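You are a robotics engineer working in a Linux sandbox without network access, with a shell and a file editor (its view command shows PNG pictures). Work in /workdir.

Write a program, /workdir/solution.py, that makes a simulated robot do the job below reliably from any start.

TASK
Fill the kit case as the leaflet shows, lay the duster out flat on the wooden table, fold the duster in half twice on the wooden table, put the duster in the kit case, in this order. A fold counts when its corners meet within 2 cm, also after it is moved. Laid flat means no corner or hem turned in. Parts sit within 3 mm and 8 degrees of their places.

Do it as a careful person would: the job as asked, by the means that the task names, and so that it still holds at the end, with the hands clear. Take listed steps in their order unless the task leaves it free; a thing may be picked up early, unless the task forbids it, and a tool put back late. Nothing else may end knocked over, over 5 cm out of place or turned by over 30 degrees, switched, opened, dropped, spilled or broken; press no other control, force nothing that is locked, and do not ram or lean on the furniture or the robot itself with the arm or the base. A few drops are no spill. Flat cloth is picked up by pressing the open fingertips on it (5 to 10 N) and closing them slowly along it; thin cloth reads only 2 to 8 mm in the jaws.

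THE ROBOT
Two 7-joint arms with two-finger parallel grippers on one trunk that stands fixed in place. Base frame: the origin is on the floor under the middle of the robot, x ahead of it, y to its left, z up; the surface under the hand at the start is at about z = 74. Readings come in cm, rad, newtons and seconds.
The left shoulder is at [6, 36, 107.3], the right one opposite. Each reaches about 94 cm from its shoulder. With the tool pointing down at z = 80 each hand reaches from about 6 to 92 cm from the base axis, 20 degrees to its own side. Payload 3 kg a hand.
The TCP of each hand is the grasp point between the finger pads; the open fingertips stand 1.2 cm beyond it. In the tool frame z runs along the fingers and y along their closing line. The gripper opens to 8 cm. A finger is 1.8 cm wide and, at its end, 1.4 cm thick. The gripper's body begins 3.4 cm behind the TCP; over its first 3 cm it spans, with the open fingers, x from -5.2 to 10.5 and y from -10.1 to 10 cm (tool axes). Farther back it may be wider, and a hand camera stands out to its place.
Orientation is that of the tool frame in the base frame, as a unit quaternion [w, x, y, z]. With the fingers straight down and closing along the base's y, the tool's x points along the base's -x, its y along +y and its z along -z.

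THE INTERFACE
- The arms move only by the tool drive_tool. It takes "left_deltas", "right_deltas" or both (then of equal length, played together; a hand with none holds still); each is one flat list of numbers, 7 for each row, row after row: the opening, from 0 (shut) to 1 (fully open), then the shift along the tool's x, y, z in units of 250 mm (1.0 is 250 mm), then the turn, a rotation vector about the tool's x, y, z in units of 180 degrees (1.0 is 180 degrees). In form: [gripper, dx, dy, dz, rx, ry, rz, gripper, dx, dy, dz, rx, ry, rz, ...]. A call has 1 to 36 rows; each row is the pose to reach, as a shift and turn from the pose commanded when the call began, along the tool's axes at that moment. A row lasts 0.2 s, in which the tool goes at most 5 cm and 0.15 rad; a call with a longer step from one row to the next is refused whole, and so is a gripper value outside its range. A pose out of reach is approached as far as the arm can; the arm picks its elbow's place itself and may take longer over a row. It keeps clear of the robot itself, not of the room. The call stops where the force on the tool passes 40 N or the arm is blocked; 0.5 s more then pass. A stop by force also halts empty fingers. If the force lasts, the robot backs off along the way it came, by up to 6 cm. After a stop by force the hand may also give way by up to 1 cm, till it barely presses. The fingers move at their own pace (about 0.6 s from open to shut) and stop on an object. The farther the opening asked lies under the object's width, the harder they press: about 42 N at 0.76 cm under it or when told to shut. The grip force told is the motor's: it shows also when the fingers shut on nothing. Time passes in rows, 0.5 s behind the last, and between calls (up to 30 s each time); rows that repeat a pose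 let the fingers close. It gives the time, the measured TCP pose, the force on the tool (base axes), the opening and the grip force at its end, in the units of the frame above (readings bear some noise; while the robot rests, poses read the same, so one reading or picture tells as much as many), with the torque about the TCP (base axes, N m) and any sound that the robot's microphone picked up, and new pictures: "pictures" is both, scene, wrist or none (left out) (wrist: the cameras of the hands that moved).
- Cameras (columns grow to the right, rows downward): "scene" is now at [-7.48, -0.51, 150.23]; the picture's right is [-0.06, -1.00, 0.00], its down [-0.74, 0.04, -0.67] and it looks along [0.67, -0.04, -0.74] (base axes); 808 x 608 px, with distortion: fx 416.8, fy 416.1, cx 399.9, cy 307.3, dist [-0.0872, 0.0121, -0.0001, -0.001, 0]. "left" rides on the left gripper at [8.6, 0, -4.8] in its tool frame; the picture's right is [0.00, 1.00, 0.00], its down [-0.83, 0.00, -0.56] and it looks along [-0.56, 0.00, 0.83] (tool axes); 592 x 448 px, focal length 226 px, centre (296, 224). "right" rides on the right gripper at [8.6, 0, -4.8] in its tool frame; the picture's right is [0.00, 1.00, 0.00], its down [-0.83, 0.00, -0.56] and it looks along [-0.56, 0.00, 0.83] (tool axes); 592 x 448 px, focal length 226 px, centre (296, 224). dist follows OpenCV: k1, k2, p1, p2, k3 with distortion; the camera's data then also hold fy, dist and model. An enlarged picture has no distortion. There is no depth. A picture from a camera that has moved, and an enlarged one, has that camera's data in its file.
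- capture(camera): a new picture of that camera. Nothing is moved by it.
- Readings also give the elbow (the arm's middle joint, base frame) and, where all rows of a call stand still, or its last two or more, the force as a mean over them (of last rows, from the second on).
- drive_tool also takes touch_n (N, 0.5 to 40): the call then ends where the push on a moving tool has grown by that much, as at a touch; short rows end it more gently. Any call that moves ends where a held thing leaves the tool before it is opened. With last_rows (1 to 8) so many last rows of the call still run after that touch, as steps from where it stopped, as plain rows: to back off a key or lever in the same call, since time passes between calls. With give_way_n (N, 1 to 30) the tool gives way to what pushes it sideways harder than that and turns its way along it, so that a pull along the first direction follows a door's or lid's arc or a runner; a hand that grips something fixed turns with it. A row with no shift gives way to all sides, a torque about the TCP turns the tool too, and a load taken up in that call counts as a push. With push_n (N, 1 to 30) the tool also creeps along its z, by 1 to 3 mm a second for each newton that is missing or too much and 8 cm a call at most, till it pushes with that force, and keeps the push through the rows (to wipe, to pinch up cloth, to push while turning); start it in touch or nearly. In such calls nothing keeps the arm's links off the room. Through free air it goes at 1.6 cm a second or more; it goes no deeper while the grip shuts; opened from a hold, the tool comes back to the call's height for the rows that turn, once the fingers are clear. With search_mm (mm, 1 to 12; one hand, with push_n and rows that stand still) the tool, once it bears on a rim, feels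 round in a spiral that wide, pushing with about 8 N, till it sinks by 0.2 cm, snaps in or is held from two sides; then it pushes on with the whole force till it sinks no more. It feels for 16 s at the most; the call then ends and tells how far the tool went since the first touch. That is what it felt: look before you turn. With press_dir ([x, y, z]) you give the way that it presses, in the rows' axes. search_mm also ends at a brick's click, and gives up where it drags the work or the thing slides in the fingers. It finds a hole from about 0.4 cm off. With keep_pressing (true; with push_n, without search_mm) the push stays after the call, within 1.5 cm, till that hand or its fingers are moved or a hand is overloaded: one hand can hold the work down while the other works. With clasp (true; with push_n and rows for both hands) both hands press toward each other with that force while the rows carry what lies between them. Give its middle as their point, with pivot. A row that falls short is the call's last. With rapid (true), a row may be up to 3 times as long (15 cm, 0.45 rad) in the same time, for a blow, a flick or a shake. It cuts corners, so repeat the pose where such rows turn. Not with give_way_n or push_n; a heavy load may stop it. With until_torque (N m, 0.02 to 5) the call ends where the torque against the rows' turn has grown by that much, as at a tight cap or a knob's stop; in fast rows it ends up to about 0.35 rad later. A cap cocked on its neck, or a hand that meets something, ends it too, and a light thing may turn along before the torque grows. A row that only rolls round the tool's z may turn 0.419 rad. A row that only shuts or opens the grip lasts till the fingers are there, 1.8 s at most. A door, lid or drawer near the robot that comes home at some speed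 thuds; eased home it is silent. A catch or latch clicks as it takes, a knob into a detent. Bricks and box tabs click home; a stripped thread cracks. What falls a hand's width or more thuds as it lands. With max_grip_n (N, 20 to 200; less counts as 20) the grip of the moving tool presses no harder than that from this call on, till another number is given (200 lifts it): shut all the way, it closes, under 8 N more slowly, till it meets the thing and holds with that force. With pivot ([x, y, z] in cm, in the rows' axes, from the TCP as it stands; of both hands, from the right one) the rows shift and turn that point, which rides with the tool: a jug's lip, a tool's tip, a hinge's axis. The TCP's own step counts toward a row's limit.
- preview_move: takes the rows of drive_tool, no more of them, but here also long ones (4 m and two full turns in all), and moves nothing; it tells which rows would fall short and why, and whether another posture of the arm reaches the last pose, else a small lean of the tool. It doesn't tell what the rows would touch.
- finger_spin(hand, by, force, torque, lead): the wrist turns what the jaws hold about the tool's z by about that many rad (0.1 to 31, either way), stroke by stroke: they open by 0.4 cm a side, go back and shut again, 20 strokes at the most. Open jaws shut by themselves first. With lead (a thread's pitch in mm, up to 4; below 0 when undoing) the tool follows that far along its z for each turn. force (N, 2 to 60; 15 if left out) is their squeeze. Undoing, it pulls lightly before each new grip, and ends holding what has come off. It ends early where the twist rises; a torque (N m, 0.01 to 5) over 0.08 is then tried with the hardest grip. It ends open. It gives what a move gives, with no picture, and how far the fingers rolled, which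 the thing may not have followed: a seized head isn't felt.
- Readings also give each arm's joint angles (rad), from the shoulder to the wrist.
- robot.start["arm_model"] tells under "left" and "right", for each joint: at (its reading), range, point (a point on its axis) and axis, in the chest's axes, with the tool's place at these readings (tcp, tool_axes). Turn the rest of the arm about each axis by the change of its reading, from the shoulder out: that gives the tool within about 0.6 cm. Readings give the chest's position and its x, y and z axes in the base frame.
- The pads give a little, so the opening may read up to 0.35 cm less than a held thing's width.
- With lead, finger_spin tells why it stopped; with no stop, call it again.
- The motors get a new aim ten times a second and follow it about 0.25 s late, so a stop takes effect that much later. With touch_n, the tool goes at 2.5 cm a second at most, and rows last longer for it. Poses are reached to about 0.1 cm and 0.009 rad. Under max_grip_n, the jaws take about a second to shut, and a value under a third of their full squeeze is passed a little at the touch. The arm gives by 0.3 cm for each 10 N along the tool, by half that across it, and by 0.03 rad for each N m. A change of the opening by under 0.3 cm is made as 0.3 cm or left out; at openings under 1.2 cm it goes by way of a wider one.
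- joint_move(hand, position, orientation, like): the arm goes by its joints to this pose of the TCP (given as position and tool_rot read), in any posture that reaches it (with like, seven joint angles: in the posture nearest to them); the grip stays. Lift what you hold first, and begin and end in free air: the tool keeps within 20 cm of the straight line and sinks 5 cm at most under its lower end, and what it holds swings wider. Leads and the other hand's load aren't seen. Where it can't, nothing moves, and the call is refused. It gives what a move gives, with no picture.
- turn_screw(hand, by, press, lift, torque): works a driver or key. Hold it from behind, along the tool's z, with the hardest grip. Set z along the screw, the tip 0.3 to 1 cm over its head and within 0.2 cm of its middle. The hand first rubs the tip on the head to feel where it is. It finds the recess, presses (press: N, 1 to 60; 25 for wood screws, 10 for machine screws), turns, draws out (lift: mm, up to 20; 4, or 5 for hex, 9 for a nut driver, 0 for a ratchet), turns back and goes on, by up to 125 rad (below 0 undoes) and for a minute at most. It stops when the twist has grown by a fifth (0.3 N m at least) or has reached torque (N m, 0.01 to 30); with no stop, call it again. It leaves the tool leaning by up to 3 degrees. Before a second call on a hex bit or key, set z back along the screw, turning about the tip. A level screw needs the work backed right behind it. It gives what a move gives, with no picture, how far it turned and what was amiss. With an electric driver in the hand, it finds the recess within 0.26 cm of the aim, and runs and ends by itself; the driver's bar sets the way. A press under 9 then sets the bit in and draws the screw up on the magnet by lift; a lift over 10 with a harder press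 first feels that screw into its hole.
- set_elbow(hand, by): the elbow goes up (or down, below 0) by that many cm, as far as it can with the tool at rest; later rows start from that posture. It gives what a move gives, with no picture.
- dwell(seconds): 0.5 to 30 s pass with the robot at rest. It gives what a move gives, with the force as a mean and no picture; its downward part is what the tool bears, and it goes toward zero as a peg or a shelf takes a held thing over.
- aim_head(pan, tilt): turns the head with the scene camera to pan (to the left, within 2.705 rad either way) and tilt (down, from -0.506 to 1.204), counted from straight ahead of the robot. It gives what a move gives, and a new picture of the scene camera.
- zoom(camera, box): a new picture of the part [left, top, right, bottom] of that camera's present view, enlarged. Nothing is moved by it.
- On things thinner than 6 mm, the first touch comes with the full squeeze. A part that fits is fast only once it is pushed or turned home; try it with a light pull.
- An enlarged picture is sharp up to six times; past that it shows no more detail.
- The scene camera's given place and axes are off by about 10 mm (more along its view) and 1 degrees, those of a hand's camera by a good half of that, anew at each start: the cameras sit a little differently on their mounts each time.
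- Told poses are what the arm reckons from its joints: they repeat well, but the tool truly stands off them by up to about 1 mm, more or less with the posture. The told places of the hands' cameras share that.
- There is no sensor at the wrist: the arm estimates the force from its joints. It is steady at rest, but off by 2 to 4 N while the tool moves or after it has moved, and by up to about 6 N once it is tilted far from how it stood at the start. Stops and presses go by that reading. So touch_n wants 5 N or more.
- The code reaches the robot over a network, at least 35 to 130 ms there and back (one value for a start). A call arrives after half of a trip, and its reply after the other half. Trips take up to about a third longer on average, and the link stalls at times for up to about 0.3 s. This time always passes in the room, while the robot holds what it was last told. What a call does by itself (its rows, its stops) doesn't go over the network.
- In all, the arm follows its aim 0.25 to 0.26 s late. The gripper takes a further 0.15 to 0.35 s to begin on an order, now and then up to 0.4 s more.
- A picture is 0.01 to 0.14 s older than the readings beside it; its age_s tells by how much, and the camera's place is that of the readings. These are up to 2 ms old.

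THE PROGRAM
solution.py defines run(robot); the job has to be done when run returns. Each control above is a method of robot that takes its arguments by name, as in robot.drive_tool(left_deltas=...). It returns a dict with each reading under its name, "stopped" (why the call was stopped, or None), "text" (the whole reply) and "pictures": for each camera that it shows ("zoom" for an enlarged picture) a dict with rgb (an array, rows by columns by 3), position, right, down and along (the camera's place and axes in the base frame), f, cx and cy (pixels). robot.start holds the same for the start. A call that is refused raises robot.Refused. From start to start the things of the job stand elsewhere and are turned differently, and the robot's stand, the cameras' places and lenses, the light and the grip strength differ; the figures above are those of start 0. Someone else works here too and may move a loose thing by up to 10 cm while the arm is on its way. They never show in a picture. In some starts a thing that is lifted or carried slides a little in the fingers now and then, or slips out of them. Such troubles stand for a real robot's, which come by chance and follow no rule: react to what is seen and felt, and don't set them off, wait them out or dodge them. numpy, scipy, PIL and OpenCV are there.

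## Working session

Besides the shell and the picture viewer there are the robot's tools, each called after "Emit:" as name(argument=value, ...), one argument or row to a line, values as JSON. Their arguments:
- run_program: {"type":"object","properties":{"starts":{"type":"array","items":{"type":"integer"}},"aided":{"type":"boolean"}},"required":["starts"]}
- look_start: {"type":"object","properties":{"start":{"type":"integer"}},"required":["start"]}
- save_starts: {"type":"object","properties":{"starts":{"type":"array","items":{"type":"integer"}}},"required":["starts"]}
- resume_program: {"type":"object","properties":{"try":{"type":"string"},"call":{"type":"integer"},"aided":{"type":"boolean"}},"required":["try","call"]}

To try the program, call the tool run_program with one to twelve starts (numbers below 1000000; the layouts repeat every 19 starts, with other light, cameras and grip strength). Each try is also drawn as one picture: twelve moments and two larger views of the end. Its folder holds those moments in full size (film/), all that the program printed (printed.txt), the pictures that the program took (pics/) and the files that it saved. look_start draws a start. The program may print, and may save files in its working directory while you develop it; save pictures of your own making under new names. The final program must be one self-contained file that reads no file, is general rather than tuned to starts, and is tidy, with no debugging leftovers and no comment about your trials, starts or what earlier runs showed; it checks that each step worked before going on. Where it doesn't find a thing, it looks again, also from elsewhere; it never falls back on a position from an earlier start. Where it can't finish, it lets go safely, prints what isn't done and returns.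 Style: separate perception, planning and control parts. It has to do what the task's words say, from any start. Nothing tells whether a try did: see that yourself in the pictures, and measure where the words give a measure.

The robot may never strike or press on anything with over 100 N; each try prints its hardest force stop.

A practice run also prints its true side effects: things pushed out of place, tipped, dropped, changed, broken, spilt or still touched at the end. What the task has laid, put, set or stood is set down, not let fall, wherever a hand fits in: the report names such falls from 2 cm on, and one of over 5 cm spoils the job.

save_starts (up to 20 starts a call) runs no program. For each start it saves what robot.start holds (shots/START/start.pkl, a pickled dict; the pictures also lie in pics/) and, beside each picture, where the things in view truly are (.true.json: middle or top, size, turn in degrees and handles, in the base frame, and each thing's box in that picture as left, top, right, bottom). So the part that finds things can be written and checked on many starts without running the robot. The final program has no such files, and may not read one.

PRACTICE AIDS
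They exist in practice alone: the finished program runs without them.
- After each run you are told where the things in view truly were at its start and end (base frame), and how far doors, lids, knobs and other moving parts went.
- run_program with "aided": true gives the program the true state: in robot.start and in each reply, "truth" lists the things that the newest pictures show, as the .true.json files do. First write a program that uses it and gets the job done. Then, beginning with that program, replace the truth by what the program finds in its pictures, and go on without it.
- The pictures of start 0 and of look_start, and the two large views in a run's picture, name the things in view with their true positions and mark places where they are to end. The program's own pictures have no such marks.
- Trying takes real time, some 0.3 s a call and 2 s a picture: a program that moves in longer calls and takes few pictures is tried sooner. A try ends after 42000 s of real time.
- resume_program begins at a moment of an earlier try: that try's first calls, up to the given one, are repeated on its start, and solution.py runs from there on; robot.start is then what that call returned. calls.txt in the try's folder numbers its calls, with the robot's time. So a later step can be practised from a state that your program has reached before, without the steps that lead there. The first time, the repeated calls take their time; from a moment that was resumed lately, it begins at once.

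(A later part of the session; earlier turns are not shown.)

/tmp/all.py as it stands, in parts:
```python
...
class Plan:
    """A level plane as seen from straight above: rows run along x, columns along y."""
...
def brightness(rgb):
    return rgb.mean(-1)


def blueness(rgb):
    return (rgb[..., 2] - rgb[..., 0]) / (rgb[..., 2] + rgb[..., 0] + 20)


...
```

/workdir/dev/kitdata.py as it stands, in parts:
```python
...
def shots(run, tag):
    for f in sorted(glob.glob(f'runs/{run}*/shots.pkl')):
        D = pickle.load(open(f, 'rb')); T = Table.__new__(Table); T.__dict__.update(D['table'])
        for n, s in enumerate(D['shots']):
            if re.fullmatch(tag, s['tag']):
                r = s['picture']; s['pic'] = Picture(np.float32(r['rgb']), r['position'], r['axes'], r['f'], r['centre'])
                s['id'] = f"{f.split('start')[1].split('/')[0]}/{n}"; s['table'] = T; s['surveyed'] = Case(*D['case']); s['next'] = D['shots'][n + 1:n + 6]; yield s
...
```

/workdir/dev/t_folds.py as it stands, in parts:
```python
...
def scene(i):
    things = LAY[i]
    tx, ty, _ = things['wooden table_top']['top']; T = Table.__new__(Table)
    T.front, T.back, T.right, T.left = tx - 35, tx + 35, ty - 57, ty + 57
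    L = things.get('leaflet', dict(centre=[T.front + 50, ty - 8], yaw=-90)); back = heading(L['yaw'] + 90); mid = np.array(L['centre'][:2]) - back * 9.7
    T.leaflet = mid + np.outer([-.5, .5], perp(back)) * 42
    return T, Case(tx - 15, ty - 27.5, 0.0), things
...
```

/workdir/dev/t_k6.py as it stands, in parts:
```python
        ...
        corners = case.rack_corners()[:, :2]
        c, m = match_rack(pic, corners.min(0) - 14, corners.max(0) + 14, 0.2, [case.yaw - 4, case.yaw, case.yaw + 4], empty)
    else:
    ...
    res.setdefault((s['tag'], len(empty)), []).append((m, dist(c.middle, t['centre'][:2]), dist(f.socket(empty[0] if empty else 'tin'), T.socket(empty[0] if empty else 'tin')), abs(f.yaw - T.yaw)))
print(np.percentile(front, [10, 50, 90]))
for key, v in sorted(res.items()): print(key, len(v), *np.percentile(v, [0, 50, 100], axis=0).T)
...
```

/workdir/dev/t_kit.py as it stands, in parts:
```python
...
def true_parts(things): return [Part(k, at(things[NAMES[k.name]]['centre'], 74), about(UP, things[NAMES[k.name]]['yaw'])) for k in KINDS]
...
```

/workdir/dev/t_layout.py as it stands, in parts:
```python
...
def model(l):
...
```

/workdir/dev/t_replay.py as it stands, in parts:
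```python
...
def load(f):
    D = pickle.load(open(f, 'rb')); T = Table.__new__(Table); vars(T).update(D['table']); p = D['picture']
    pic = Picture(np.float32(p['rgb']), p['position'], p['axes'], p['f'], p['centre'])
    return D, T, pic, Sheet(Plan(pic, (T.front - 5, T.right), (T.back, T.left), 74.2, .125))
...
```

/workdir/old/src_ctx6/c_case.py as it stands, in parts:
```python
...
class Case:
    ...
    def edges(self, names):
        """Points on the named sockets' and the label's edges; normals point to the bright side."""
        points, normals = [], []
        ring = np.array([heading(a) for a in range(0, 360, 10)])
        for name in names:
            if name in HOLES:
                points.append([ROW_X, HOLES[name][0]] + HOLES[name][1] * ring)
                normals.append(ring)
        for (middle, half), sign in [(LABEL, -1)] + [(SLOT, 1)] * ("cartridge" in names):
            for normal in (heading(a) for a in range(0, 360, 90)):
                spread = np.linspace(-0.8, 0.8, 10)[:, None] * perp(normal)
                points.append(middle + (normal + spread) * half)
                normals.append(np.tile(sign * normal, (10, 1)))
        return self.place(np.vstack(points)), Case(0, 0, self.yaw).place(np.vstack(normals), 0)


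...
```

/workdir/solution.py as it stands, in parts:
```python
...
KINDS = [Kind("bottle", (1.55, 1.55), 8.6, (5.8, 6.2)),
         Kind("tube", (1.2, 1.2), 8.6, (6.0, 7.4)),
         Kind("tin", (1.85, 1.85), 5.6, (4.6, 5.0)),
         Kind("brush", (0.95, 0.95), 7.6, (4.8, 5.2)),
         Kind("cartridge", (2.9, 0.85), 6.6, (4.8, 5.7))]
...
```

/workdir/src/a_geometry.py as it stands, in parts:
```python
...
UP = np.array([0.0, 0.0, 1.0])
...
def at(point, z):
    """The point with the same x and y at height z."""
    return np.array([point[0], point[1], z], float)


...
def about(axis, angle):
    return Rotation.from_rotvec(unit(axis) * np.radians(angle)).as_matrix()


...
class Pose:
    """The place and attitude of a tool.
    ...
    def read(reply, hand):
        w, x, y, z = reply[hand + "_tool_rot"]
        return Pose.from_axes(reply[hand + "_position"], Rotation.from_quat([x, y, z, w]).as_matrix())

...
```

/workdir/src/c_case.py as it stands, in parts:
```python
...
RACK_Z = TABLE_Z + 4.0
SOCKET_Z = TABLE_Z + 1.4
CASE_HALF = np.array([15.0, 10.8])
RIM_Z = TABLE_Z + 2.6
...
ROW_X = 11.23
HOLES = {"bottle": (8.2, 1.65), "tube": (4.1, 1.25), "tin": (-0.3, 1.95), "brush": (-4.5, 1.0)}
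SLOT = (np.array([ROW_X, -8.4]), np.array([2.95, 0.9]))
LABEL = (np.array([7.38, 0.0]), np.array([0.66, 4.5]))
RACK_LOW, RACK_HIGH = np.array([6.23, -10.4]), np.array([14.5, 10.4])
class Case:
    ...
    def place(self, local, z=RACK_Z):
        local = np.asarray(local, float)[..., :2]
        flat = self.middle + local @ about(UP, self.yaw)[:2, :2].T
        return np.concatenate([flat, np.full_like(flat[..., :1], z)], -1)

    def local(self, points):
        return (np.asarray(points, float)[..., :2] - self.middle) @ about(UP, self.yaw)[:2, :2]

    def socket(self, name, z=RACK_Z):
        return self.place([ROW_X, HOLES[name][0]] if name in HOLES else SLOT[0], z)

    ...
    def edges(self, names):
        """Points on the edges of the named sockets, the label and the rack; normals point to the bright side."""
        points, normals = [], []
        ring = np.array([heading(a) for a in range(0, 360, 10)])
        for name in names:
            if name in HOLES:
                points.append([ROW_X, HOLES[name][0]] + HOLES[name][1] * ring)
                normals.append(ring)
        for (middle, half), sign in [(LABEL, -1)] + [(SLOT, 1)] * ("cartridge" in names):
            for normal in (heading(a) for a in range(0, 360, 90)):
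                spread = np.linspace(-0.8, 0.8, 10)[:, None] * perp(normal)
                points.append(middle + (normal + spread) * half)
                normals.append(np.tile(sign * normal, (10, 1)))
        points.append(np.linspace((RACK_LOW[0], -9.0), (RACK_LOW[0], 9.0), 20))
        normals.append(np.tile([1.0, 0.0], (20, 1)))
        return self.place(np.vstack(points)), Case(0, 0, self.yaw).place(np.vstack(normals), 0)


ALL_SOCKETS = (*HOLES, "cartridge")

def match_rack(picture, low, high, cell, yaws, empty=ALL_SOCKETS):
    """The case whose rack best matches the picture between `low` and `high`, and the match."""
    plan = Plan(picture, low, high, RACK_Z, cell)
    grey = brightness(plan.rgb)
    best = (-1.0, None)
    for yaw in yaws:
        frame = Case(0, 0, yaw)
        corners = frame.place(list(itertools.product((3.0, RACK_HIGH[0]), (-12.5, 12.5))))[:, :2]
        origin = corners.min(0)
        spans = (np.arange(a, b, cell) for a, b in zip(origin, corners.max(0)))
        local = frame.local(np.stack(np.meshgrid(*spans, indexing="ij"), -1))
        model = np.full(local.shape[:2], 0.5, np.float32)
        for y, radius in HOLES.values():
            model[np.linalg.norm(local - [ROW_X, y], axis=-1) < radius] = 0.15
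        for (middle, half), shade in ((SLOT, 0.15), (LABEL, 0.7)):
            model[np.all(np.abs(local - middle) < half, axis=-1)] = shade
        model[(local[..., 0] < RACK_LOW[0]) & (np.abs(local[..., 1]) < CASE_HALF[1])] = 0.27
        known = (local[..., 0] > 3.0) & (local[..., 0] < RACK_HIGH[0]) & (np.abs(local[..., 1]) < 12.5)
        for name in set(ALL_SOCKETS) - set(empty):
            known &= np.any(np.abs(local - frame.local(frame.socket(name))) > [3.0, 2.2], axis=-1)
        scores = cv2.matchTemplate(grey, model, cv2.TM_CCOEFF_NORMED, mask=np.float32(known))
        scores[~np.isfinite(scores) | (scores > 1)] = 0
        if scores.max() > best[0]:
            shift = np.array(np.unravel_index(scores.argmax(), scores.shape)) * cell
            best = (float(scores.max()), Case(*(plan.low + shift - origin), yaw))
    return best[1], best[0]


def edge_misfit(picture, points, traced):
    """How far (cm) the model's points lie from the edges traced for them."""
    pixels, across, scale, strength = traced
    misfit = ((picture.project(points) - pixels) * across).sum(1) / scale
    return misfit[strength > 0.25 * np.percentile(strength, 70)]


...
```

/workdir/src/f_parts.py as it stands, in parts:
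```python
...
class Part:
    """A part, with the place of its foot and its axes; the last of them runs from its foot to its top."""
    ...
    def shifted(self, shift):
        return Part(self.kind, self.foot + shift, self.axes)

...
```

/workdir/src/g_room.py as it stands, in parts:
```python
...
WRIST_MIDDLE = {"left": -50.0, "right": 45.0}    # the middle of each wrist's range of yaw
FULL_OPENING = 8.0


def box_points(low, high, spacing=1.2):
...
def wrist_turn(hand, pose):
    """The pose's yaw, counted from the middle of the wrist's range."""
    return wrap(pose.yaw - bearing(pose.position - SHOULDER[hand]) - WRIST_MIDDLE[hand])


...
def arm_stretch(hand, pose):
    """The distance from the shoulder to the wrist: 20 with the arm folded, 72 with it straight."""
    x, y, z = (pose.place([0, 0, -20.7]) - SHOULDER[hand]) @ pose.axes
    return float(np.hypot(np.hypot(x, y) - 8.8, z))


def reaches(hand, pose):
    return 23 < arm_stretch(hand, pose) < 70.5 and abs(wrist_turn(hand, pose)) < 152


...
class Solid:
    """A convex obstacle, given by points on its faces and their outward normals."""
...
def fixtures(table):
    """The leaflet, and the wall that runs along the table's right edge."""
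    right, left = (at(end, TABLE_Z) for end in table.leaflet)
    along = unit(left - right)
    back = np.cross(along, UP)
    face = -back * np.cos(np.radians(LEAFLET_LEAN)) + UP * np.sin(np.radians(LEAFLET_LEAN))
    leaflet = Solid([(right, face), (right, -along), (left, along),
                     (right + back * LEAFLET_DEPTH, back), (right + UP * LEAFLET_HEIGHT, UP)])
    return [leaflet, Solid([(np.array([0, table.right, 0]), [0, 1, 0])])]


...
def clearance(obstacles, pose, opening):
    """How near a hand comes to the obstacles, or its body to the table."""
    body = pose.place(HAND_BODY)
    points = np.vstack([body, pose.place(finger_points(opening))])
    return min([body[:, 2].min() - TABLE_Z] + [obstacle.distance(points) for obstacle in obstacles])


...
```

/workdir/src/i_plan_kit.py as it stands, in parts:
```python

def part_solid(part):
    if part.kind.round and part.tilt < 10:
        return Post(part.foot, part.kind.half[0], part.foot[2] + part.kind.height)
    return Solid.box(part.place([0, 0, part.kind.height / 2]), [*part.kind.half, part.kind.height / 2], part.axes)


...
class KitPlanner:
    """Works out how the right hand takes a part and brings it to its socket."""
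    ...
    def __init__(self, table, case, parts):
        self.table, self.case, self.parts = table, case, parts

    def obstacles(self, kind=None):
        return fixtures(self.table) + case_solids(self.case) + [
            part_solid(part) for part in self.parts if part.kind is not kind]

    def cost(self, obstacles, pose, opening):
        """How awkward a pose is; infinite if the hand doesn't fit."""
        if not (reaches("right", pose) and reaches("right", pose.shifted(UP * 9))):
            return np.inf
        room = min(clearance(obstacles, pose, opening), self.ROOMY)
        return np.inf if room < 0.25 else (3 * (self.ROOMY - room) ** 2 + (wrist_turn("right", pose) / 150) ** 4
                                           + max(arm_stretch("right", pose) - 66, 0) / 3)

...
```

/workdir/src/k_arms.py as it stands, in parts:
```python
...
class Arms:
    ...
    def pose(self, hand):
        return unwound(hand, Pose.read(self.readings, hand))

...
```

View /workdir/v/a.png

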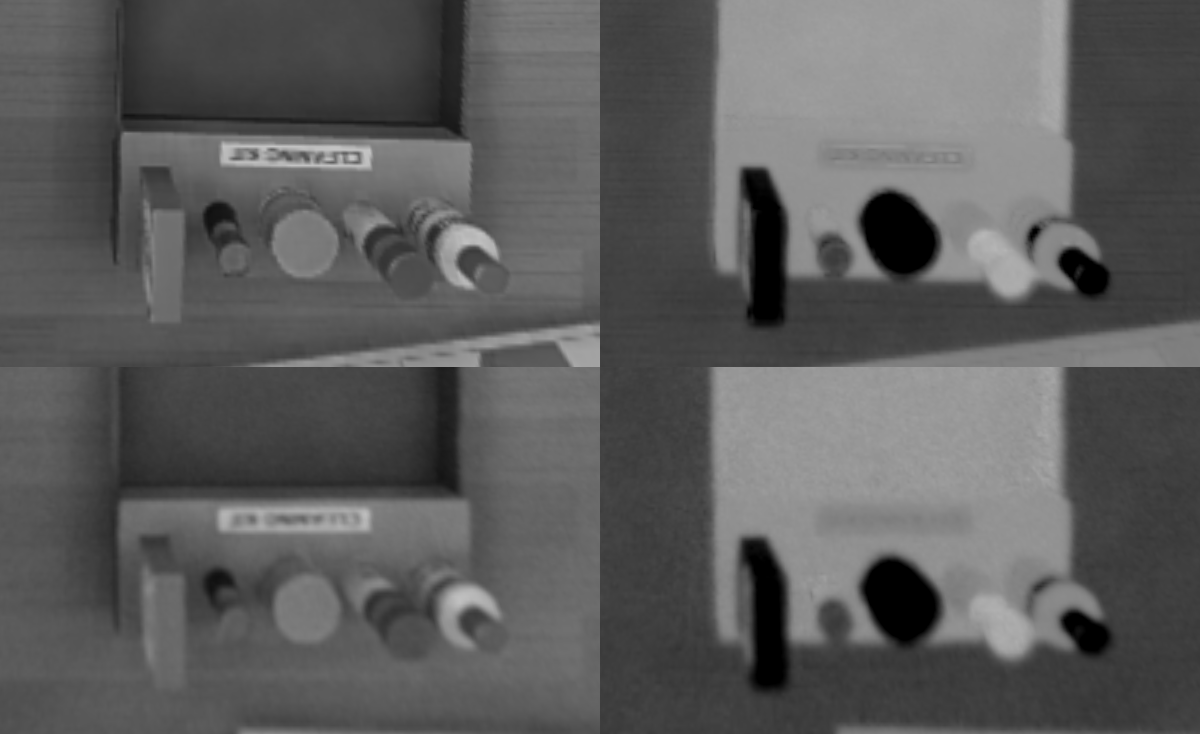

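```bash
cd /workdir && python3 - <<'EOF'
p='src/c_case.py'; s=open(p).read()
s=s.replace('''def match_rack(picture, low, high, cell, yaws, empty=ALL_SOCKETS):
    """The case whose rack best matches the picture between `low` and `high`, and the match."""
    plan = Plan(picture, low, high, RACK_Z, cell)
    grey = brightness(plan.rgb)
    best = (-1.0, None)
    for yaw in yaws:
        frame = Case(0, 0, yaw)
        corners = frame.place(list(itertools.product((3.0, RACK_HIGH[0]), (-12.5, 12.5))))[:, :2]
''','''def match_model(plan, image, model, low, high, yaws):
    """The case at which a model of its area from `low` to `high` best matches an image, and the match."""
    best, cell = (-1.0, None), plan.cell
    for yaw in yaws:
        frame = Case(0, 0, yaw)
        corners = frame.place(list(itertools.product(*zip(low, high))))[:, :2]
''')
a=s.index("        model = np.full(local.shape[:2], 0.5"); b=s.index("        scores[~np.isfinite(scores)")
s=s[:a]+'''        inside = np.all((local > low) & (local < high), axis=-1)
        scores = cv2.matchTemplate(np.float32(image), np.float32(model(local)), cv2.TM_CCOEFF_NORMED,
                                   mask=np.float32(inside))
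'''+s[b:]
s=s.replace('''def edge_misfit(''','''def rack_shades(local):
    shades = np.full(local.shape[:2], 0.5)
    for y, radius in HOLES.values():
        shades[np.linalg.norm(local - [ROW_X, y], axis=-1) < radius] = 0.15
    for (middle, half), shade in ((SLOT, 0.15), (LABEL, 0.7)):
        shades[np.all(np.abs(local - middle) < half, axis=-1)] = shade
    return shades


def match_rack(picture, low, high, cell, yaws):
    """The case whose empty rack best matches the picture between `low` and `high`, and the match."""
    plan = Plan(picture, low, high, RACK_Z, cell)
    return match_model(plan, brightness(plan.rgb), rack_shades, RACK_LOW, RACK_HIGH, yaws)


def match_outline(picture, case):
    """The case near the given one whose grey outline best stands out from the wood, and the match."""
    plan = Plan(picture, case.middle - 32, case.middle + 32, RIM_Z, 0.2)
    grey = np.where(plan.seen, np.clip(blueness(plan.rgb), -0.25, -0.05), -0.15)
    return match_model(plan, grey, lambda local: np.all(np.abs(local) < CASE_HALF, axis=-1),
                       -CASE_HALF - 1.5, CASE_HALF + 1.5, case.yaw + np.arange(-30, 31, 2))


def edge_misfit(''')
open(p,'w').write(s)
s=open('dev/t_k6.py').read()
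s=s.replace("c, m = match_rack(pic, corners.min(0) - 14, corners.max(0) + 14, 0.2, [case.yaw - 4, case.yaw, case.yaw + 4], empty)","t0 = time.time(); c, m = match_outline(pic, Case(*(case.middle + [7, -6]), 0)); dt = time.time() - t0").replace("print(np.percentile(front","print(dt, np.percentile(front")
open('dev/t_k6.py','w').write(s)
EOF
python3 dev/t_k6.py | cut -c1-120; python3 dev/t_cal.py | cut -c1-170
```

```text
1/45 held [ 55.12 -43.81] [ 55. -44.] {'name': 'kit case', 'centre': [55.0, -44.0, 76.0], 'size': [21.6, 30.0, 4.0], 'ya
16/44 held [ 60.38 -28.59] [ 60.2 -28.7] {'name': 'kit case', 'centre': [60.2, -28.7, 76.0], 'size': [21.6, 30.0, 4.0], 
NONE 3/17 held ['bottle', 'tin', 'brush', 'cartridge']
5/36 held [ 50.28 -49.05] [ 50.  -48.9] {'name': 'kit case', 'centre': [50.0, -48.9, 76.0], 'size': [21.6, 30.0, 4.0], '
6/45 held [ 60.08 -29.05] [ 60.1 -29. ] {'name': 'kit case', 'centre': [60.1, -29.0, 76.0], 'size': [21.6, 30.0, 4.0], '
NONE 9/43 held ['cartridge']
9/51 held [ 59.92 -33.38] [ 59.9 -33.5] {'name': 'kit case', 'centre': [59.9, -33.5, 76.0], 'size': [21.6, 30.0, 4.0], '
0.3806295394897461 [0.06 0.07 0.08]
('held', 1) 4 [0. 0. 0.] [0.21 0.21 0.21] [0.04 0.07 0.13] [0.08 0.49 0.9 ]
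('held', 2) 8 [0. 0. 0.] [0.21 0.21 0.21] [0.01 0.1  0.28] [0.   0.09 0.54]
('held', 3) 10 [0. 0. 0.] [0.21 0.21 0.21] [0.02 0.1  0.14] [0.03 0.18 0.66]
('held', 4) 11 [0. 0. 0.] [0.21 0.21 0.21] [0.02 0.09 0.12] [0.04 0.26 0.55]
('held', 5) 12 [0. 0. 0.] [0.21 0.21 0.21] [0.03 0.09 0.2 ] [0.01 0.17 0.63]
('over', 0) 4 [0.76 0.76 0.77] [0.09 0.16 0.41] [0.11 0.14 0.27] [0.42 0.65 0.87]
('over', 1) 9 [0.77 0.8  0.83] [0.06 0.24 0.39] [0.04 0.12 0.25] [0.06 0.32 0.69]
('over', 2) 13 [0.8  0.82 0.89] [0.04 0.18 0.34] [0.01 0.14 0.22] [0.01 0.3  1.09]
('over', 3) 20 [0.81 0.9  0.91] [0.04 0.18 0.51] [0.01 0.13 0.22] [0.   0.35 0.73]
('over', 4) 14 [0.89 0.91 0.92] [0.1  0.32 0.55] [0.05 0.09 0.23] [0.   0.3  0.68]
('over', 5) 19 [0.9  0.92 0.93] [0.1  0.32 0.55] [0.05 0.12 0.34] [0.01 0.21 0.64]
start0/ first [-1.23 -0.1 ] 0 0.92 case [-0.102 -0.042] 0.17 [0.567 0.378 0.087] 0.011 [ 0.15   0.316 -0.578] 0.011 0.6
start1/ first [0.27 0.9 ] 0 0.9 case [0.026 0.092] 0.18 [-0.595 -0.068 -1.244] 0.011 [-0.038  0.417 -0.589] 0.016 0.5
start15 first [ 0.27 -0.6 ] 0 0.91 case [-0.006  0.035] 0.17 [0.501 0.119 1.235] 0.005 [-0.601  0.635  0.005] 0.008 0.7
start16 first [ 0.52 -0.1 ] 0 0.91 case [0.116 0.   ] 0.52 [ 0.365 -0.023  0.051] 0.011 [-0.148 -0.173  0.138] 0.021 0.8
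start17 first [ 0.27 -0.85] 0 0.9 case [ 0.027 -0.011] 0.73 [ 0.668  0.036 -1.079] 0.009 [-0.477 -0.332  0.702] 0.011 0.7
start2/ first [-0.73  0.4 ] 0 0.89 case [0.019 0.054] -0.03 [ 0.087  0.156 -0.303] 0.015 [-0.451  0.561  0.195] 0.013 0.8
start3/ first [0.02 0.4 ] 0 0.91 case [-0.06  -0.077] 0.43 [-0.314 -0.363 -0.946] 0.014 [-0.206  0.836  0.604] 0.013 0.8
start5/ first [-0.48  0.4 ] 0 0.9 case [-0.012  0.022] 0.2 [ 0.121  0.14  -0.51 ] 0.01 [-0.514 -0.28   0.153] 0.014 0.8
start7/ first [0.27 0.4 ] 0 0.91 case [0.005 0.077] -0.6 [ 0.276 -0.137  0.647] 0.016 [ 0.085  0.649 -0.264] 0.017 0.6
start9/ first [ 0.02 -1.1 ] 0 0.91 case [0.004 0.149] -0.59 [ 0.698 -0.122  0.471] 0.008 [ 0.173 -0.479 -0.458] 0.014 0.8
```

```bash
cd /workdir && python3 - <<'EOF'
p='src/c_case.py'; s=open(p).read()
s=s.replace('''        points.append(np.linspace((RACK_LOW[0], -9.0), (RACK_LOW[0], 9.0), 20))
        normals.append(np.tile([1.0, 0.0], (20, 1)))
''','').replace('''"""Points on the edges of the named sockets, the label and the rack; normals point to the bright side."""''','''"""Points on the named sockets' and the label's edges; normals point to the bright side."""''')
open(p,'w').write(s)
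EOF
python3 dev/t_k6.py | cut -c1-120; python3 dev/t_cal.py | cut -c1-170
```

```text
1/45 held [ 55.03 -43.95] [ 55. -44.] {'name': 'kit case', 'centre': [55.0, -44.0, 76.0], 'size': [21.6, 30.0, 4.0], 'ya
16/0 over [ 60.35 -28.79] [ 60. -29.] {'name': 'kit case', 'centre': [60.0, -29.0, 76.0], 'size': [21.6, 30.0, 4.0], 'ya
16/41 over [ 60.53 -28.56] [ 60.2 -28.7] {'name': 'kit case', 'centre': [60.2, -28.7, 76.0], 'size': [21.6, 30.0, 4.0], 
16/44 held [ 60.38 -28.59] [ 60.2 -28.7] {'name': 'kit case', 'centre': [60.2, -28.7, 76.0], 'size': [21.6, 30.0, 4.0], 
16/51 over [ 60.22 -29.39] [ 59.9 -29.2] {'name': 'kit case', 'centre': [59.9, -29.2, 76.0], 'size': [21.6, 30.0, 4.0], 
NONE 3/17 held ['bottle', 'tin', 'brush', 'cartridge']
5/36 held [ 49.85 -48.73] [ 50.  -48.9] {'name': 'kit case', 'centre': [50.0, -48.9, 76.0], 'size': [21.6, 30.0, 4.0], '
6/45 held [ 60.15 -28.95] [ 60.1 -29. ] {'name': 'kit case', 'centre': [60.1, -29.0, 76.0], 'size': [21.6, 30.0, 4.0], '
NONE 9/43 held ['cartridge']
9/51 held [ 59.94 -33.37] [ 59.9 -33.5] {'name': 'kit case', 'centre': [59.9, -33.5, 76.0], 'size': [21.6, 30.0, 4.0], '
0.3838801383972168 [0.06 0.07 0.08]
('held', 1) 4 [0. 0. 0.] [0.21 0.21 0.21] [0.04 0.07 0.13] [0.28 0.52 0.91]
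('held', 2) 8 [0. 0. 0.] [0.21 0.21 0.21] [0.01 0.11 0.36] [0.04 0.19 0.59]
('held', 3) 10 [0. 0. 0.] [0.21 0.21 0.21] [0.03 0.1  0.14] [0.01 0.18 0.68]
('held', 4) 11 [0. 0. 0.] [0.21 0.21 0.21] [0.02 0.09 0.12] [0.04 0.24 0.57]
('held', 5) 12 [0. 0. 0.] [0.21 0.21 0.21] [0.03 0.09 0.21] [0.   0.17 0.64]
('over', 0) 4 [0.76 0.76 0.77] [0.09 0.16 0.41] [0.12 0.16 0.4 ] [0.94 1.7  2.08]
('over', 1) 9 [0.77 0.8  0.83] [0.06 0.24 0.39] [0.04 0.12 0.26] [0.05 0.28 0.82]
('over', 2) 13 [0.8  0.82 0.89] [0.04 0.18 0.34] [0.03 0.13 0.26] [0.02 0.26 1.07]
('over', 3) 20 [0.81 0.9  0.91] [0.04 0.18 0.51] [0.02 0.12 0.23] [0.01 0.4  1.05]
('over', 4) 14 [0.89 0.91 0.92] [0.1  0.32 0.55] [0.01 0.1  0.34] [0.   0.26 0.72]
('over', 5) 19 [0.9  0.92 0.93] [0.1  0.32 0.55] [0.04 0.12 0.44] [0.01 0.17 0.64]
start0/ first [-1.23 -0.1 ] 0 0.92 case [-0.103 -0.042] 0.17 [0.567 0.379 0.088] 0.012 [ 0.147  0.323 -0.584] 0.01 0.6
start1/ first [0.27 0.9 ] 0 0.9 case [0.028 0.091] 0.19 [-0.595 -0.066 -1.244] 0.011 [-0.041  0.414 -0.586] 0.016 0.6
start15 first [ 0.27 -0.6 ] 0 0.91 case [-0.004  0.033] 0.18 [0.502 0.12  1.232] 0.005 [-0.602  0.639  0.003] 0.008 0.5
start16 first [ 0.52 -0.1 ] 0 0.91 case [ 0.12  -0.004] 0.56 [ 0.367 -0.022  0.045] 0.01 [-0.156 -0.173  0.135] 0.021 0.6
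start17 first [ 0.27 -0.85] 0 0.9 case [ 0.029 -0.009] 0.71 [ 0.669  0.037 -1.085] 0.009 [-0.471 -0.337  0.702] 0.011 0.6
start2/ first [-0.73  0.4 ] 0 0.89 case [0.02 0.05] 0.01 [ 0.086  0.158 -0.301] 0.015 [-0.456  0.567  0.191] 0.013 0.6
start3/ first [0.02 0.4 ] 0 0.91 case [-0.059 -0.075] 0.41 [-0.312 -0.362 -0.952] 0.015 [-0.203  0.837  0.607] 0.013 0.6
start5/ first [-0.48  0.4 ] 0 0.9 case [-0.012  0.022] 0.2 [ 0.122  0.141 -0.51 ] 0.011 [-0.508 -0.274  0.151] 0.014 0.6
start7/ first [0.27 0.4 ] 0 0.91 case [0.003 0.078] -0.6 [ 0.276 -0.14   0.647] 0.016 [ 0.066  0.668 -0.285] 0.016 0.6
start9/ first [ 0.02 -1.1 ] 0 0.91 case [0.006 0.15 ] -0.6 [ 0.698 -0.121  0.467] 0.008 [ 0.179 -0.479 -0.461] 0.015 0.6
```

```bash
cd /workdir && python3 - <<'EOF'
p='src/c_case.py'; s=open(p).read()
s=s.replace('''        return self.place(np.vstack(points)), Case(0, 0, self.yaw).place(np.vstack(normals), 0)''','''        points.append(np.linspace((RACK_LOW[0], -9.0), (RACK_LOW[0], 9.0), 20))
        normals.append(np.tile([1.0, 0.0], (20, 1)))
        return self.place(np.vstack(points)), Case(0, 0, self.yaw).place(np.vstack(normals), 0)''')
s=s.replace('''"""Points on the named sockets' and the label's edges; normals point to the bright side."""''','''"""Points on the edges of the named sockets, the label and the rack; normals point to the bright side."""''')
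open(p,'w').write(s)

p='src/g_room.py'; s=open(p).read()
s=s.replace('''    """The leaflet, and the wall that runs along the table's right edge."""''','''    """The leaflet, and the wall with its window sill that runs along the table's right edge."""''')
s=s.replace('''    return [leaflet, Solid([(np.array([0, table.right, 0]), [0, 1, 0])])]''','''    wall = Solid([(np.array([0, table.right, 0]), [0, 1, 0])])
    sill = Solid([(np.array([0, table.right + SILL_DEPTH, 0]), [0, 1, 0]),
                  (UP * SILL_HEIGHTS[0], -UP), (UP * SILL_HEIGHTS[1], UP)])
    return [leaflet, wall, sill]''')
s=s.replace('''FULL_OPENING = 8.0
''','''FULL_OPENING = 8.0
SILL_DEPTH, SILL_HEIGHTS = 2.8, (99.4, 103.6)
''')
open(p,'w').write(s)

p='src/i_plan_kit.py'; s=open(p).read()
s=s.replace('''

def part_solid(part):''','''

EXIT = 9.5                           # how far a part is lifted straight up, to clear the others


def part_solid(part):''',1)
s=s.replace('''        if not (reaches("right", pose) and reaches("right", pose.shifted(UP * 9))):
            return np.inf
        room = min(clearance(obstacles, pose, opening), self.ROOMY)
''','''        if not (reaches("right", pose) and reaches("right", pose.shifted(UP * EXIT))):
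            return np.inf
        room = min(clearance(obstacles, pose, opening), self.ROOMY)
        for up in (EXIT, EXIT * 2 / 3, EXIT / 3) if room >= 0.25 else ():
            room = min(room, clearance(self.fixtures, pose.shifted(UP * up), opening))
''')
s=s.replace('''        self.table, self.case, self.parts = table, case, parts

    def obstacles(self, kind=None):
        return fixtures(self.table) + case_solids''','''        self.table, self.case, self.parts = table, case, parts
        self.fixtures = fixtures(table)

    def obstacles(self, kind=None):
        return self.fixtures + case_solids''')
open(p,'w').write(s)
EOF
python3 dev/t_kit.py
```

```text
0 bot -90>-27 p-22 h5.8 w3.1 c1.6/1.8 | tub 45>103 p10 h7.4 w2.4 c2.8/1.3 | tin -90>53 p-15 h5.0 w3.7 c2.8/1.0 | bru -75>101 p0 h5.2 w1.9 c2.7/1.4 | car 101>72 p0 h5.7 w6.0 c2.5/1.5 3
1 bot 60>87 p0 h5.8 w3.1 c1.6/2.0 | tub -90>100 p-22 h7.4 w2.4 c0.7/1.3 | tin -105>60 p-15 h5.0 w3.7 c1.4/1.0 | bru -75>97 p0 h5.2 w1.9 c2.3/1.4 | car -102>90 p-15 h5.7 w5.8 c2.1/1.7 4
2 bot -75>-3 p0 h5.8 w3.1 c2.6/2.0 | tub -90>97 p-15 h6.0 w2.4 c1.7/1.3 | tin 30>87 p-8 h5.0 w3.7 c4.4/1.1 | bru -90>85 p-15 h5.2 w1.9 c1.6/1.2 | car -78>72 p-30 h5.7 w6.0 c1.8/1.6 3
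3 bot -105>-15 p-15 h5.8 w3.1 c0.7/1.8 | tub 30>75 p0 h7.4 w2.4 c2.3/1.6 | tin NONE | bru -90>32 p-8 h5.2 w1.9 c2.0/1.3 | car -103>108 p-30 h5.7 w6.0 c1.5/1.5 2
4 bot -90>-4 p-8 h5.8 w3.1 c0.7/1.9 | tub -75>82 p0 h7.4 w2.4 c2.7/1.8 | tin -90>82 p-15 h5.0 w3.7 c1.4/1.0 | bru 60>90 p0 h5.2 w1.9 c2.6/1.4 | car* -99>-0 p-8 h4.6 w1.7 c3.3/5.0 | car 90>90 p0 h5.7 w5.8 c6.5/1.5 3
5 bot -90>-29 p-30 h5.8 w3.1 c0.7/1.7 | tub -75>86 p0 h7.4 w2.4 c3.2/1.9 | tin -60>94 p-8 h5.0 w3.7 c1.4/1.1 | bru -90>101 p0 h5.2 w1.9 c1.3/1.4 | car* -70>0 p-22 h5.7 w1.7 c1.1/4.7 | car 90>90 p0 h5.7 w5.8 c5.1/1.5 3
6 bot -105>-15 p-30 h6.2 w3.1 c0.3/2.1 | tub -90>87 p-22 h6.0 w2.4 c2.1/1.6 | tin -90>60 p-15 h5.0 w3.7 c1.4/1.0 | bru 60>76 p0 h5.2 w1.9 c2.6/1.3 | car -29>90 p0 h5.7 w5.8 c1.1/1.5 3
7 bot 45>49 p-22 h6.2 w3.1 c1.1/2.2 | tub -30>89 p-15 h6.0 w2.4 c1.6/1.3 | tin -75>71 p-15 h5.0 w3.7 c1.4/1.0 | bru 60>85 p0 h5.2 w1.9 c2.0/1.4 | car -78>72 p-30 h5.7 w6.0 c1.9/1.6 3
8 bot -60>1 p-30 h5.8 w3.1 c0.9/1.7 | tub -75>83 p-8 h7.4 w2.4 c3.5/1.7 | tin 45>68 p-8 h5.0 w3.7 c2.8/1.1 | bru -75>78 p0 h5.2 w1.9 c2.0/1.4 | car* -95>0 p0 h4.6 w1.7 c4.1/4.0 | car 90>90 p0 h5.7 w5.8 c5.1/1.5 3
9 bot -105>-16 p-30 h5.8 w3.1 c2.4/1.7 | tub 30>101 p0 h7.4 w2.4 c1.9/1.7 | tin 75>82 p-8 h5.0 w3.7 c1.4/1.1 | bru 75>81 p0 h5.2 w1.9 c1.8/1.4 | car* -58>0 p-22 h4.6 w1.7 c1.0/3.6 | car 90>90 p0 h5.7 w5.8 c5.1/1.5 5
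10 bot -75>-8 p0 h5.8 w3.1 c1.6/2.0 | tub 45>99 p0 h7.4 w2.4 c2.2/1.7 | tin -90>68 p-8 h5.0 w3.7 c0.4/1.1 | bru -90>97 p-15 h5.2 w1.9 c1.6/1.2 | car -10>90 p-15 h5.7 w5.8 c1.7/1.7 3
11 bot -60>-26 p0 h5.8 w3.1 c2.6/2.0 | tub 0>79 p0 h7.4 w2.4 c3.0/1.7 | tin -90>64 p-22 h5.0 w3.7 c0.8/1.0 | bru -75>99 p0 h5.2 w1.9 c2.9/1.4 | car 53>90 p0 h5.7 w5.8 c3.7/1.5 3
12 bot 45>76 p20 h5.8 w3.1 c1.6/1.8 | tub 45>86 p0 h7.4 w2.4 c1.9/1.9 | tin 60>73 p-8 h5.0 w3.7 c2.5/1.1 | bru -90>88 p0 h5.2 w1.9 c1.6/1.4 | car 129>90 p0 h5.7 w5.8 c1.2/1.5 3
13 bot -75>-40 p-8 h5.8 w3.1 c2.7/1.9 | tub -90>81 p-30 h6.0 w2.4 c0.9/0.8 | tin -75>70 p-8 h5.0 w3.7 c2.5/1.1 | bru 60>91 p0 h5.2 w1.9 c2.3/1.4 | car 104>90 p-15 h5.7 w5.8 c0.7/1.7 3
14 bot 30>57 p-15 h6.2 w3.1 c1.5/2.2 | tub -75>78 p0 h7.4 w2.4 c3.0/1.6 | tin -75>63 p-22 h5.0 w3.7 c0.8/1.0 | bru -75>97 p0 h5.2 w1.9 c2.5/1.4 | car -90>72 p-30 h5.7 w6.0 c2.0/1.6 3
15 bot 135>130 p0 h5.8 w3.1 c1.6/2.0 | tub 45>81 p0 h7.4 w2.4 c2.2/1.7 | tin -90>75 p-15 h5.0 w3.7 c1.4/1.0 | bru 60>95 p0 h5.2 w1.9 c2.0/1.4 | car 66>90 p-8 h5.7 w5.8 c0.8/1.8 3
16 bot 15>25 p-8 h6.2 w3.1 c1.4/2.3 | tub 30>80 p0 h7.4 w2.4 c3.0/1.7 | tin -60>72 p-8 h5.0 w3.7 c3.6/1.1 | bru -105>88 p0 h5.2 w1.9 c1.3/1.4 | car 43>-72 p20 h5.7 w6.0 c1.6/1.7 3
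17 bot 45>49 p0 h5.8 w3.1 c2.6/2.0 | tub 45>88 p0 h7.4 w2.4 c3.0/2.0 | tin -90>70 p-22 h5.0 w3.7 c1.8/1.0 | bru 75>85 p0 h5.2 w1.9 c1.9/1.4 | car 87>90 p0 h5.7 w5.8 c1.2/1.5 3
18 bot -105>-17 p-22 h6.2 w3.1 c0.7/2.2 | tub -75>76 p0 h7.4 w2.4 c3.0/1.6 | tin -45>73 p-8 h5.0 w3.7 c1.8/1.1 | bru -90>83 p-15 h5.2 w1.9 c1.6/1.2 | car* -106>0 p-15 h4.6 w1.7 c2.4/4.5 | car 90>90 p0 h5.7 w5.8 c5.1/1.5 3
```

```bash
cd /workdir && cat > dev/t_k8.py <<'EOF'
exec(open('dev/t_kit.py').read().split("if __name__")[0])
for i, n in ((3, 2), (6, 0)):
    T, case, things = scene(i); parts = true_parts(things)
    for k in range(n): parts[k] = Part(KINDS[k], case.socket(KINDS[k].name, SOCKET_Z), np.eye(3))
    print(i, T.right, T.leaflet, case.middle, [(p.kind.name, (p.foot - [0, T.right, 74]).round(1).tolist()) for p in parts])
    P = KitPlanner(T, case, parts); ob = P.obstacles(KINDS[n]); rows = []
    for yaw in range(-180, 180, 15):
        for pitch in (0, -8, -15, -22, -30, -38, -45):
            for h in KINDS[n].grips:
                g = Pose(parts[n].place([0, 0, h]), yaw, pitch); op = 2 * KINDS[n].half[0] + 1.8
                c = [clearance([o], g, op) for o in ob]
                e = min(clearance(P.fixtures, g.shifted(UP * u), op) for u in (3, 6, 9.5))
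                rows.append((min(min(c), e), yaw, pitch, h, round(min(c), 1), int(np.argmin(c)), round(e, 1), round(arm_stretch('right', g)), round(arm_stretch('right', g.shifted(UP * 9.5))), round(wrist_turn('right', g))))
    for r in sorted(rows, reverse=True)[:10]: print(np.round(r, 1))
EOF
python3 dev/t_k8.py; cat dev/t_folds.py | head -14
```

```text
import sys, json, glob, time
exec(''.join(open(f).read() for f in sorted(glob.glob('src/*.py'))))
np.set_printoptions(precision=1, suppress=True, linewidth=200)
import pickle
LAY = pickle.load(open('dev/layouts.pkl', 'rb'))
def scene(i):
    things = LAY[i]
    tx, ty, _ = things['wooden table_top']['top']; T = Table.__new__(Table)
    T.front, T.back, T.right, T.left = tx - 35, tx + 35, ty - 57, ty + 57
    L = things.get('leaflet', dict(centre=[T.front + 50, ty - 8], yaw=-90)); back = heading(L['yaw'] + 90); mid = np.array(L['centre'][:2]) - back * 9.7
    T.leaflet = mid + np.outer([-.5, .5], perp(back)) * 42
    return T, Case(tx - 15, ty - 27.5, 0.0), things
if __name__ == '__main__':
  for i in range(19):Traceback (most recent call last):
  File "/workdir/dev/t_k8.py", line 1, in <module>
    exec(open('dev/t_kit.py').read().split("if __name__")[0])
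    ~~~~^^^^^^^^^^^^^^^^^^^^^^^^^^^^^^^^^^^^^^^^^^^^^^^^^^^^^
  File "<string>", line 1
    exec(open('dev/t_folds.py').read().split("
                                             ^
SyntaxError: unterminated string literal (detected at line 1)
```

```bash
cd /workdir && python3 - <<'EOF'
import pickle, glob, numpy as np
L = pickle.load(open('dev/layouts.pkl','rb'))
for f in glob.glob('runs/049*/shots.pkl'):
    i = int(f.split('start')[1].split('/')[0]); D = pickle.load(open(f,'rb'))
    if 'leaflet' not in L[i]:
        r, l = np.array(D['table']['leaflet']); a = (l - r) / np.linalg.norm(l - r); back = np.array([a[1], -a[0]])
        L[i]['leaflet'] = dict(centre=list((r + l) / 2 + back * 9.7), yaw=np.degrees(np.arctan2(back[1], back[0])) - 90); print(i, L[i]['leaflet'])
pickle.dump(L, open('dev/layouts.pkl','wb'))
EOF
cat > dev/scenes.py <<'EOF'
exec(open('dev/t_folds.py').read().split("if __name__")[0])
NAMES = dict(bottle='contact fluid bottle', tube='swab tube', tin='polish tin', brush='dust brush', cartridge='cleaning cartridge')
def true_parts(things): return [Part(k, at(things[NAMES[k.name]]['centre'], 74), about(UP, things[NAMES[k.name]]['yaw'])) for k in KINDS]
EOF
sed -i "1s/.*/exec(open('dev\/scenes.py').read())/" dev/t_k8.py; python3 dev/t_k8.py
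```

```text
5 {'centre': [np.float64(82.12114156078752), np.float64(-36.78705882872448)], 'yaw': np.float64(-73.5)}
10 {'centre': [np.float64(87.74594514958855), np.float64(-27.223433165472915)], 'yaw': np.float64(-79.5)}
16 {'centre': [np.float64(91.78739171974225), np.float64(-14.018509202565728)], 'yaw': np.float64(-86.99999999999999)}
18 {'centre': [np.float64(91.34594514958856), np.float64(-13.176566834528598)], 'yaw': np.float64(-100.5)}
9 {'centre': [np.float64(96.57163947034495), np.float64(-19.721823680696943)], 'yaw': np.float64(-94.5)}
7 {'centre': [np.float64(99.28739171974227), np.float64(-8.018509202565784)], 'yaw': np.float64(-86.99999999999999)}
3 {'centre': [np.float64(91.24580326765879), np.float64(0.1523026525247011)], 'yaw': np.float64(-103.5)}
1 {'centre': [np.float64(85.72129272463921), np.float64(-36.39915903157611)], 'yaw': np.float64(-82.49999999999999)}
3 -58.5 [[ 76.9 -18. ]
 [ 86.7  22.8]] [ 60. -29.] [('bottle', [71.2, 37.7, 1.4]), ('tube', [71.2, 33.6, 1.4]), ('tin', [91.9, 26.7, 0.0]), ('brush', [57.1, 8.6, 0.0]), ('cartridge', [48.5, 5.5, 0.0])]
[  5.4  90.  -15.    5.    5.4   0.    5.7  78.   77.   42. ]
[  5.4  75.  -15.    5.    5.4   0.    6.   76.   76.   27. ]
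[ 5.3 75.  -8.   5.   5.3  0.   5.3 77.  76.  27. ]
[ 5.3 75.  -8.   4.4  5.3  0.   5.3 77.  76.  27. ]
[  5.3  60.  -15.    5.    5.3   0.    5.3  75.   74.   12. ]
[ 5. 90. -8.  5.  5.  0.  5. 78. 77. 42.]
[ 5.  90.  -8.   4.4  5.   0.   5.  78.  77.  42. ]
[  4.8  90.  -15.    4.4   4.8   0.    5.7  78.   77.   42. ]
[  4.8  75.  -15.    4.4   4.8   0.    6.   76.   76.   27. ]
[  4.8  60.  -15.    4.4   4.8   0.    5.3  75.   74.   12. ]
6 -58.5 [[ 82.1 -31.8]
 [ 83.5  10.1]] [ 60. -29.] [('bottle', [81.4, 4.6, 0.0]), ('tube', [53.0, 5.7, 0.0]), ('tin', [65.0, 7.0, 0.0]), ('brush', [59.9, 13.6, 0.0]), ('cartridge', [81.2, 16.5, 0.0])]
[   0.3 -105.   -30.     6.2    0.3   10.     0.6   70.    70.  -137. ]
[   0.3 -105.   -30.     5.8    0.3   10.     0.9   70.    70.  -137. ]
[   0.3 -105.   -45.     6.2    0.3   10.     2.2   71.    71.  -137. ]
[   0.3 -105.   -45.     5.8    0.3   10.     2.2   72.    71.  -137. ]
[   0.2 -105.   -38.     6.2    0.2   10.     1.4   71.    70.  -137. ]
[   0.2 -105.   -38.     5.8    0.2   10.     1.7   71.    70.  -137. ]
[  0.2 -60.  -45.    6.2   0.2   1.    0.2  62.   61.  -92. ]
[  0.2 -60.  -45.    5.8   0.2   1.    0.2  62.   61.  -92. ]
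[   0.2 -120.   -45.     6.2    0.2    1.     0.2   75.    75.  -152. ]
[   0.2 -120.   -45.     5.8    0.2    1.     0.2   75.    75.  -152. ]
```

```bash
cd /workdir && cat > dev/t_k8.py <<'EOF'
exec(open('dev/scenes.py').read())
for i, n in ((3, 2),):
    T, case, things = scene(i); parts = true_parts(things)
    for k in range(n): parts[k] = Part(KINDS[k], case.socket(KINDS[k].name, SOCKET_Z), np.eye(3))
    P = KitPlanner(T, case, parts); ob = P.obstacles(KINDS[n]); rows = []
    for yaw in range(-180, 180, 15):
        for pitch in (0, -8, -15, -22, -30, -38, 10, 20, 26, 32, 38, 44):
          for roll in (0, -9, 9):
            for h in KINDS[n].grips[1:]:
                g = Pose(parts[n].place([0, 0, h]), yaw, pitch, roll); op = 2 * KINDS[n].half[0] + 1.8
                c = [clearance([o], g, op) for o in ob]
                e = min(clearance(P.fixtures, g.shifted(UP * u), op) for u in (3, 6, 9.5))
                if reaches('right', g): rows.append((min(min(c), e), yaw, pitch, roll, round(min(c), 1), int(np.argmin(c)), round(e, 1), arm_stretch('right', g), arm_stretch('right', g.shifted(UP * 9.5)), round(wrist_turn('right', g))))
    for r in sorted(rows, reverse=True)[:10]: print(np.round(r, 1))
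EOF
python3 dev/t_k8.py; grep "^PLAN\|^NOPLAN\|^AFTER\|^NOHOP" runs/049_start3/log.txt | cut -c1-150
```

```text
[   2.4 -165.    44.    -9.     2.4    0.     2.4   68.6   66.7  147. ]
[  2.3  30.  -30.    0.    2.3   0.    2.3  70.4  69.2 -18. ]
[  2.2  45.  -30.   -9.    2.2   0.    3.3  70.1  68.7  -3. ]
[   2.1 -165.    38.    -9.     2.1    0.     2.1   69.2   67.6  147. ]
[   1.9 -165.    32.    -9.     1.9    0.     1.9   70.    68.7  147. ]
[  1.8  15.  -30.    9.    1.8   0.    1.8  70.4  69.1 -33. ]
[   1.3 -165.    44.     0.     1.3    0.     1.3   68.2   66.2  147. ]
[  1.3  30.  -30.   -9.    1.3   0.    1.3  69.5  68.1 -18. ]
[   1.1 -165.    38.     0.     1.1    0.     1.1   68.7   67.   147. ]
[   1.1 -180.    44.    -9.     1.1    0.     1.1   68.2   66.1  132. ]
PLAN bottle [285.   0.   0.] [ 63.5 -51.5  80.2] [-15.31   0.     0.  ] True
PLAN bottle [285.   0.   0.] [ 63.5 -51.5  80.2] [-15.31   0.     0.  ] True
PLAN bottle [285.   0.   0.] [ 63.5 -51.5  80.2] [-15.31   0.     0.  ] True
PLAN tube [75.  0.  0.] [ 58.4 -43.5  80. ] [89.69  0.    0.  ] True
PLAN tube [75.  0.  0.] [ 58.4 -43.5  80. ] [89.69  0.    0.  ] True
AFTER tube [ 71.19 -24.96  75.  ] {'name': 'swab tube', 'centre': [71.2, -25.0, 79.7], 'size': [2.4, 2.4, 8.6], 'yaw': -30.0, 'tilt': 0, 'foot_top_z':
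PLAN tin [ 30. -30.   0.] [ 91.9 -31.8  78.6] [ 43.69 -30.     0.  ] False
AFTER tin [60.07 -4.2  74.  ] {'name': 'polish tin', 'centre': [60.2, -4.2, 76.8], 'size': [3.7, 3.7, 5.6], 'yaw': -60.0, 'tilt': 0, 'foot_top_z': [74
PLAN tin [75. -8.  0.] [60.2 -4.2 79. ] [74.69 -8.    0.  ] True
AFTER tin [ 71.17 -29.36  75.  ] {'name': 'polish tin', 'centre': [71.2, -29.3, 78.2], 'size': [3.7, 3.7, 5.6], 'yaw': -60.0, 'tilt': 0, 'foot_top_z':
PLAN brush [300.  -8.   0.] [ 57.1 -49.9  79.2] [61.69 -8.   -0.  ] True
AFTER brush [ 71.14 -33.56  75.  ] {'name': 'dust brush', 'centre': [71.3, -33.6, 79.2], 'size': [1.9, 1.9, 7.6], 'yaw': 60.0, 'tilt': 0, 'foot_top_z'
PLAN cartridge [257. -15.   0.] [ 48.5 -53.   79.7] [107.69 -15.     0.  ] True
```

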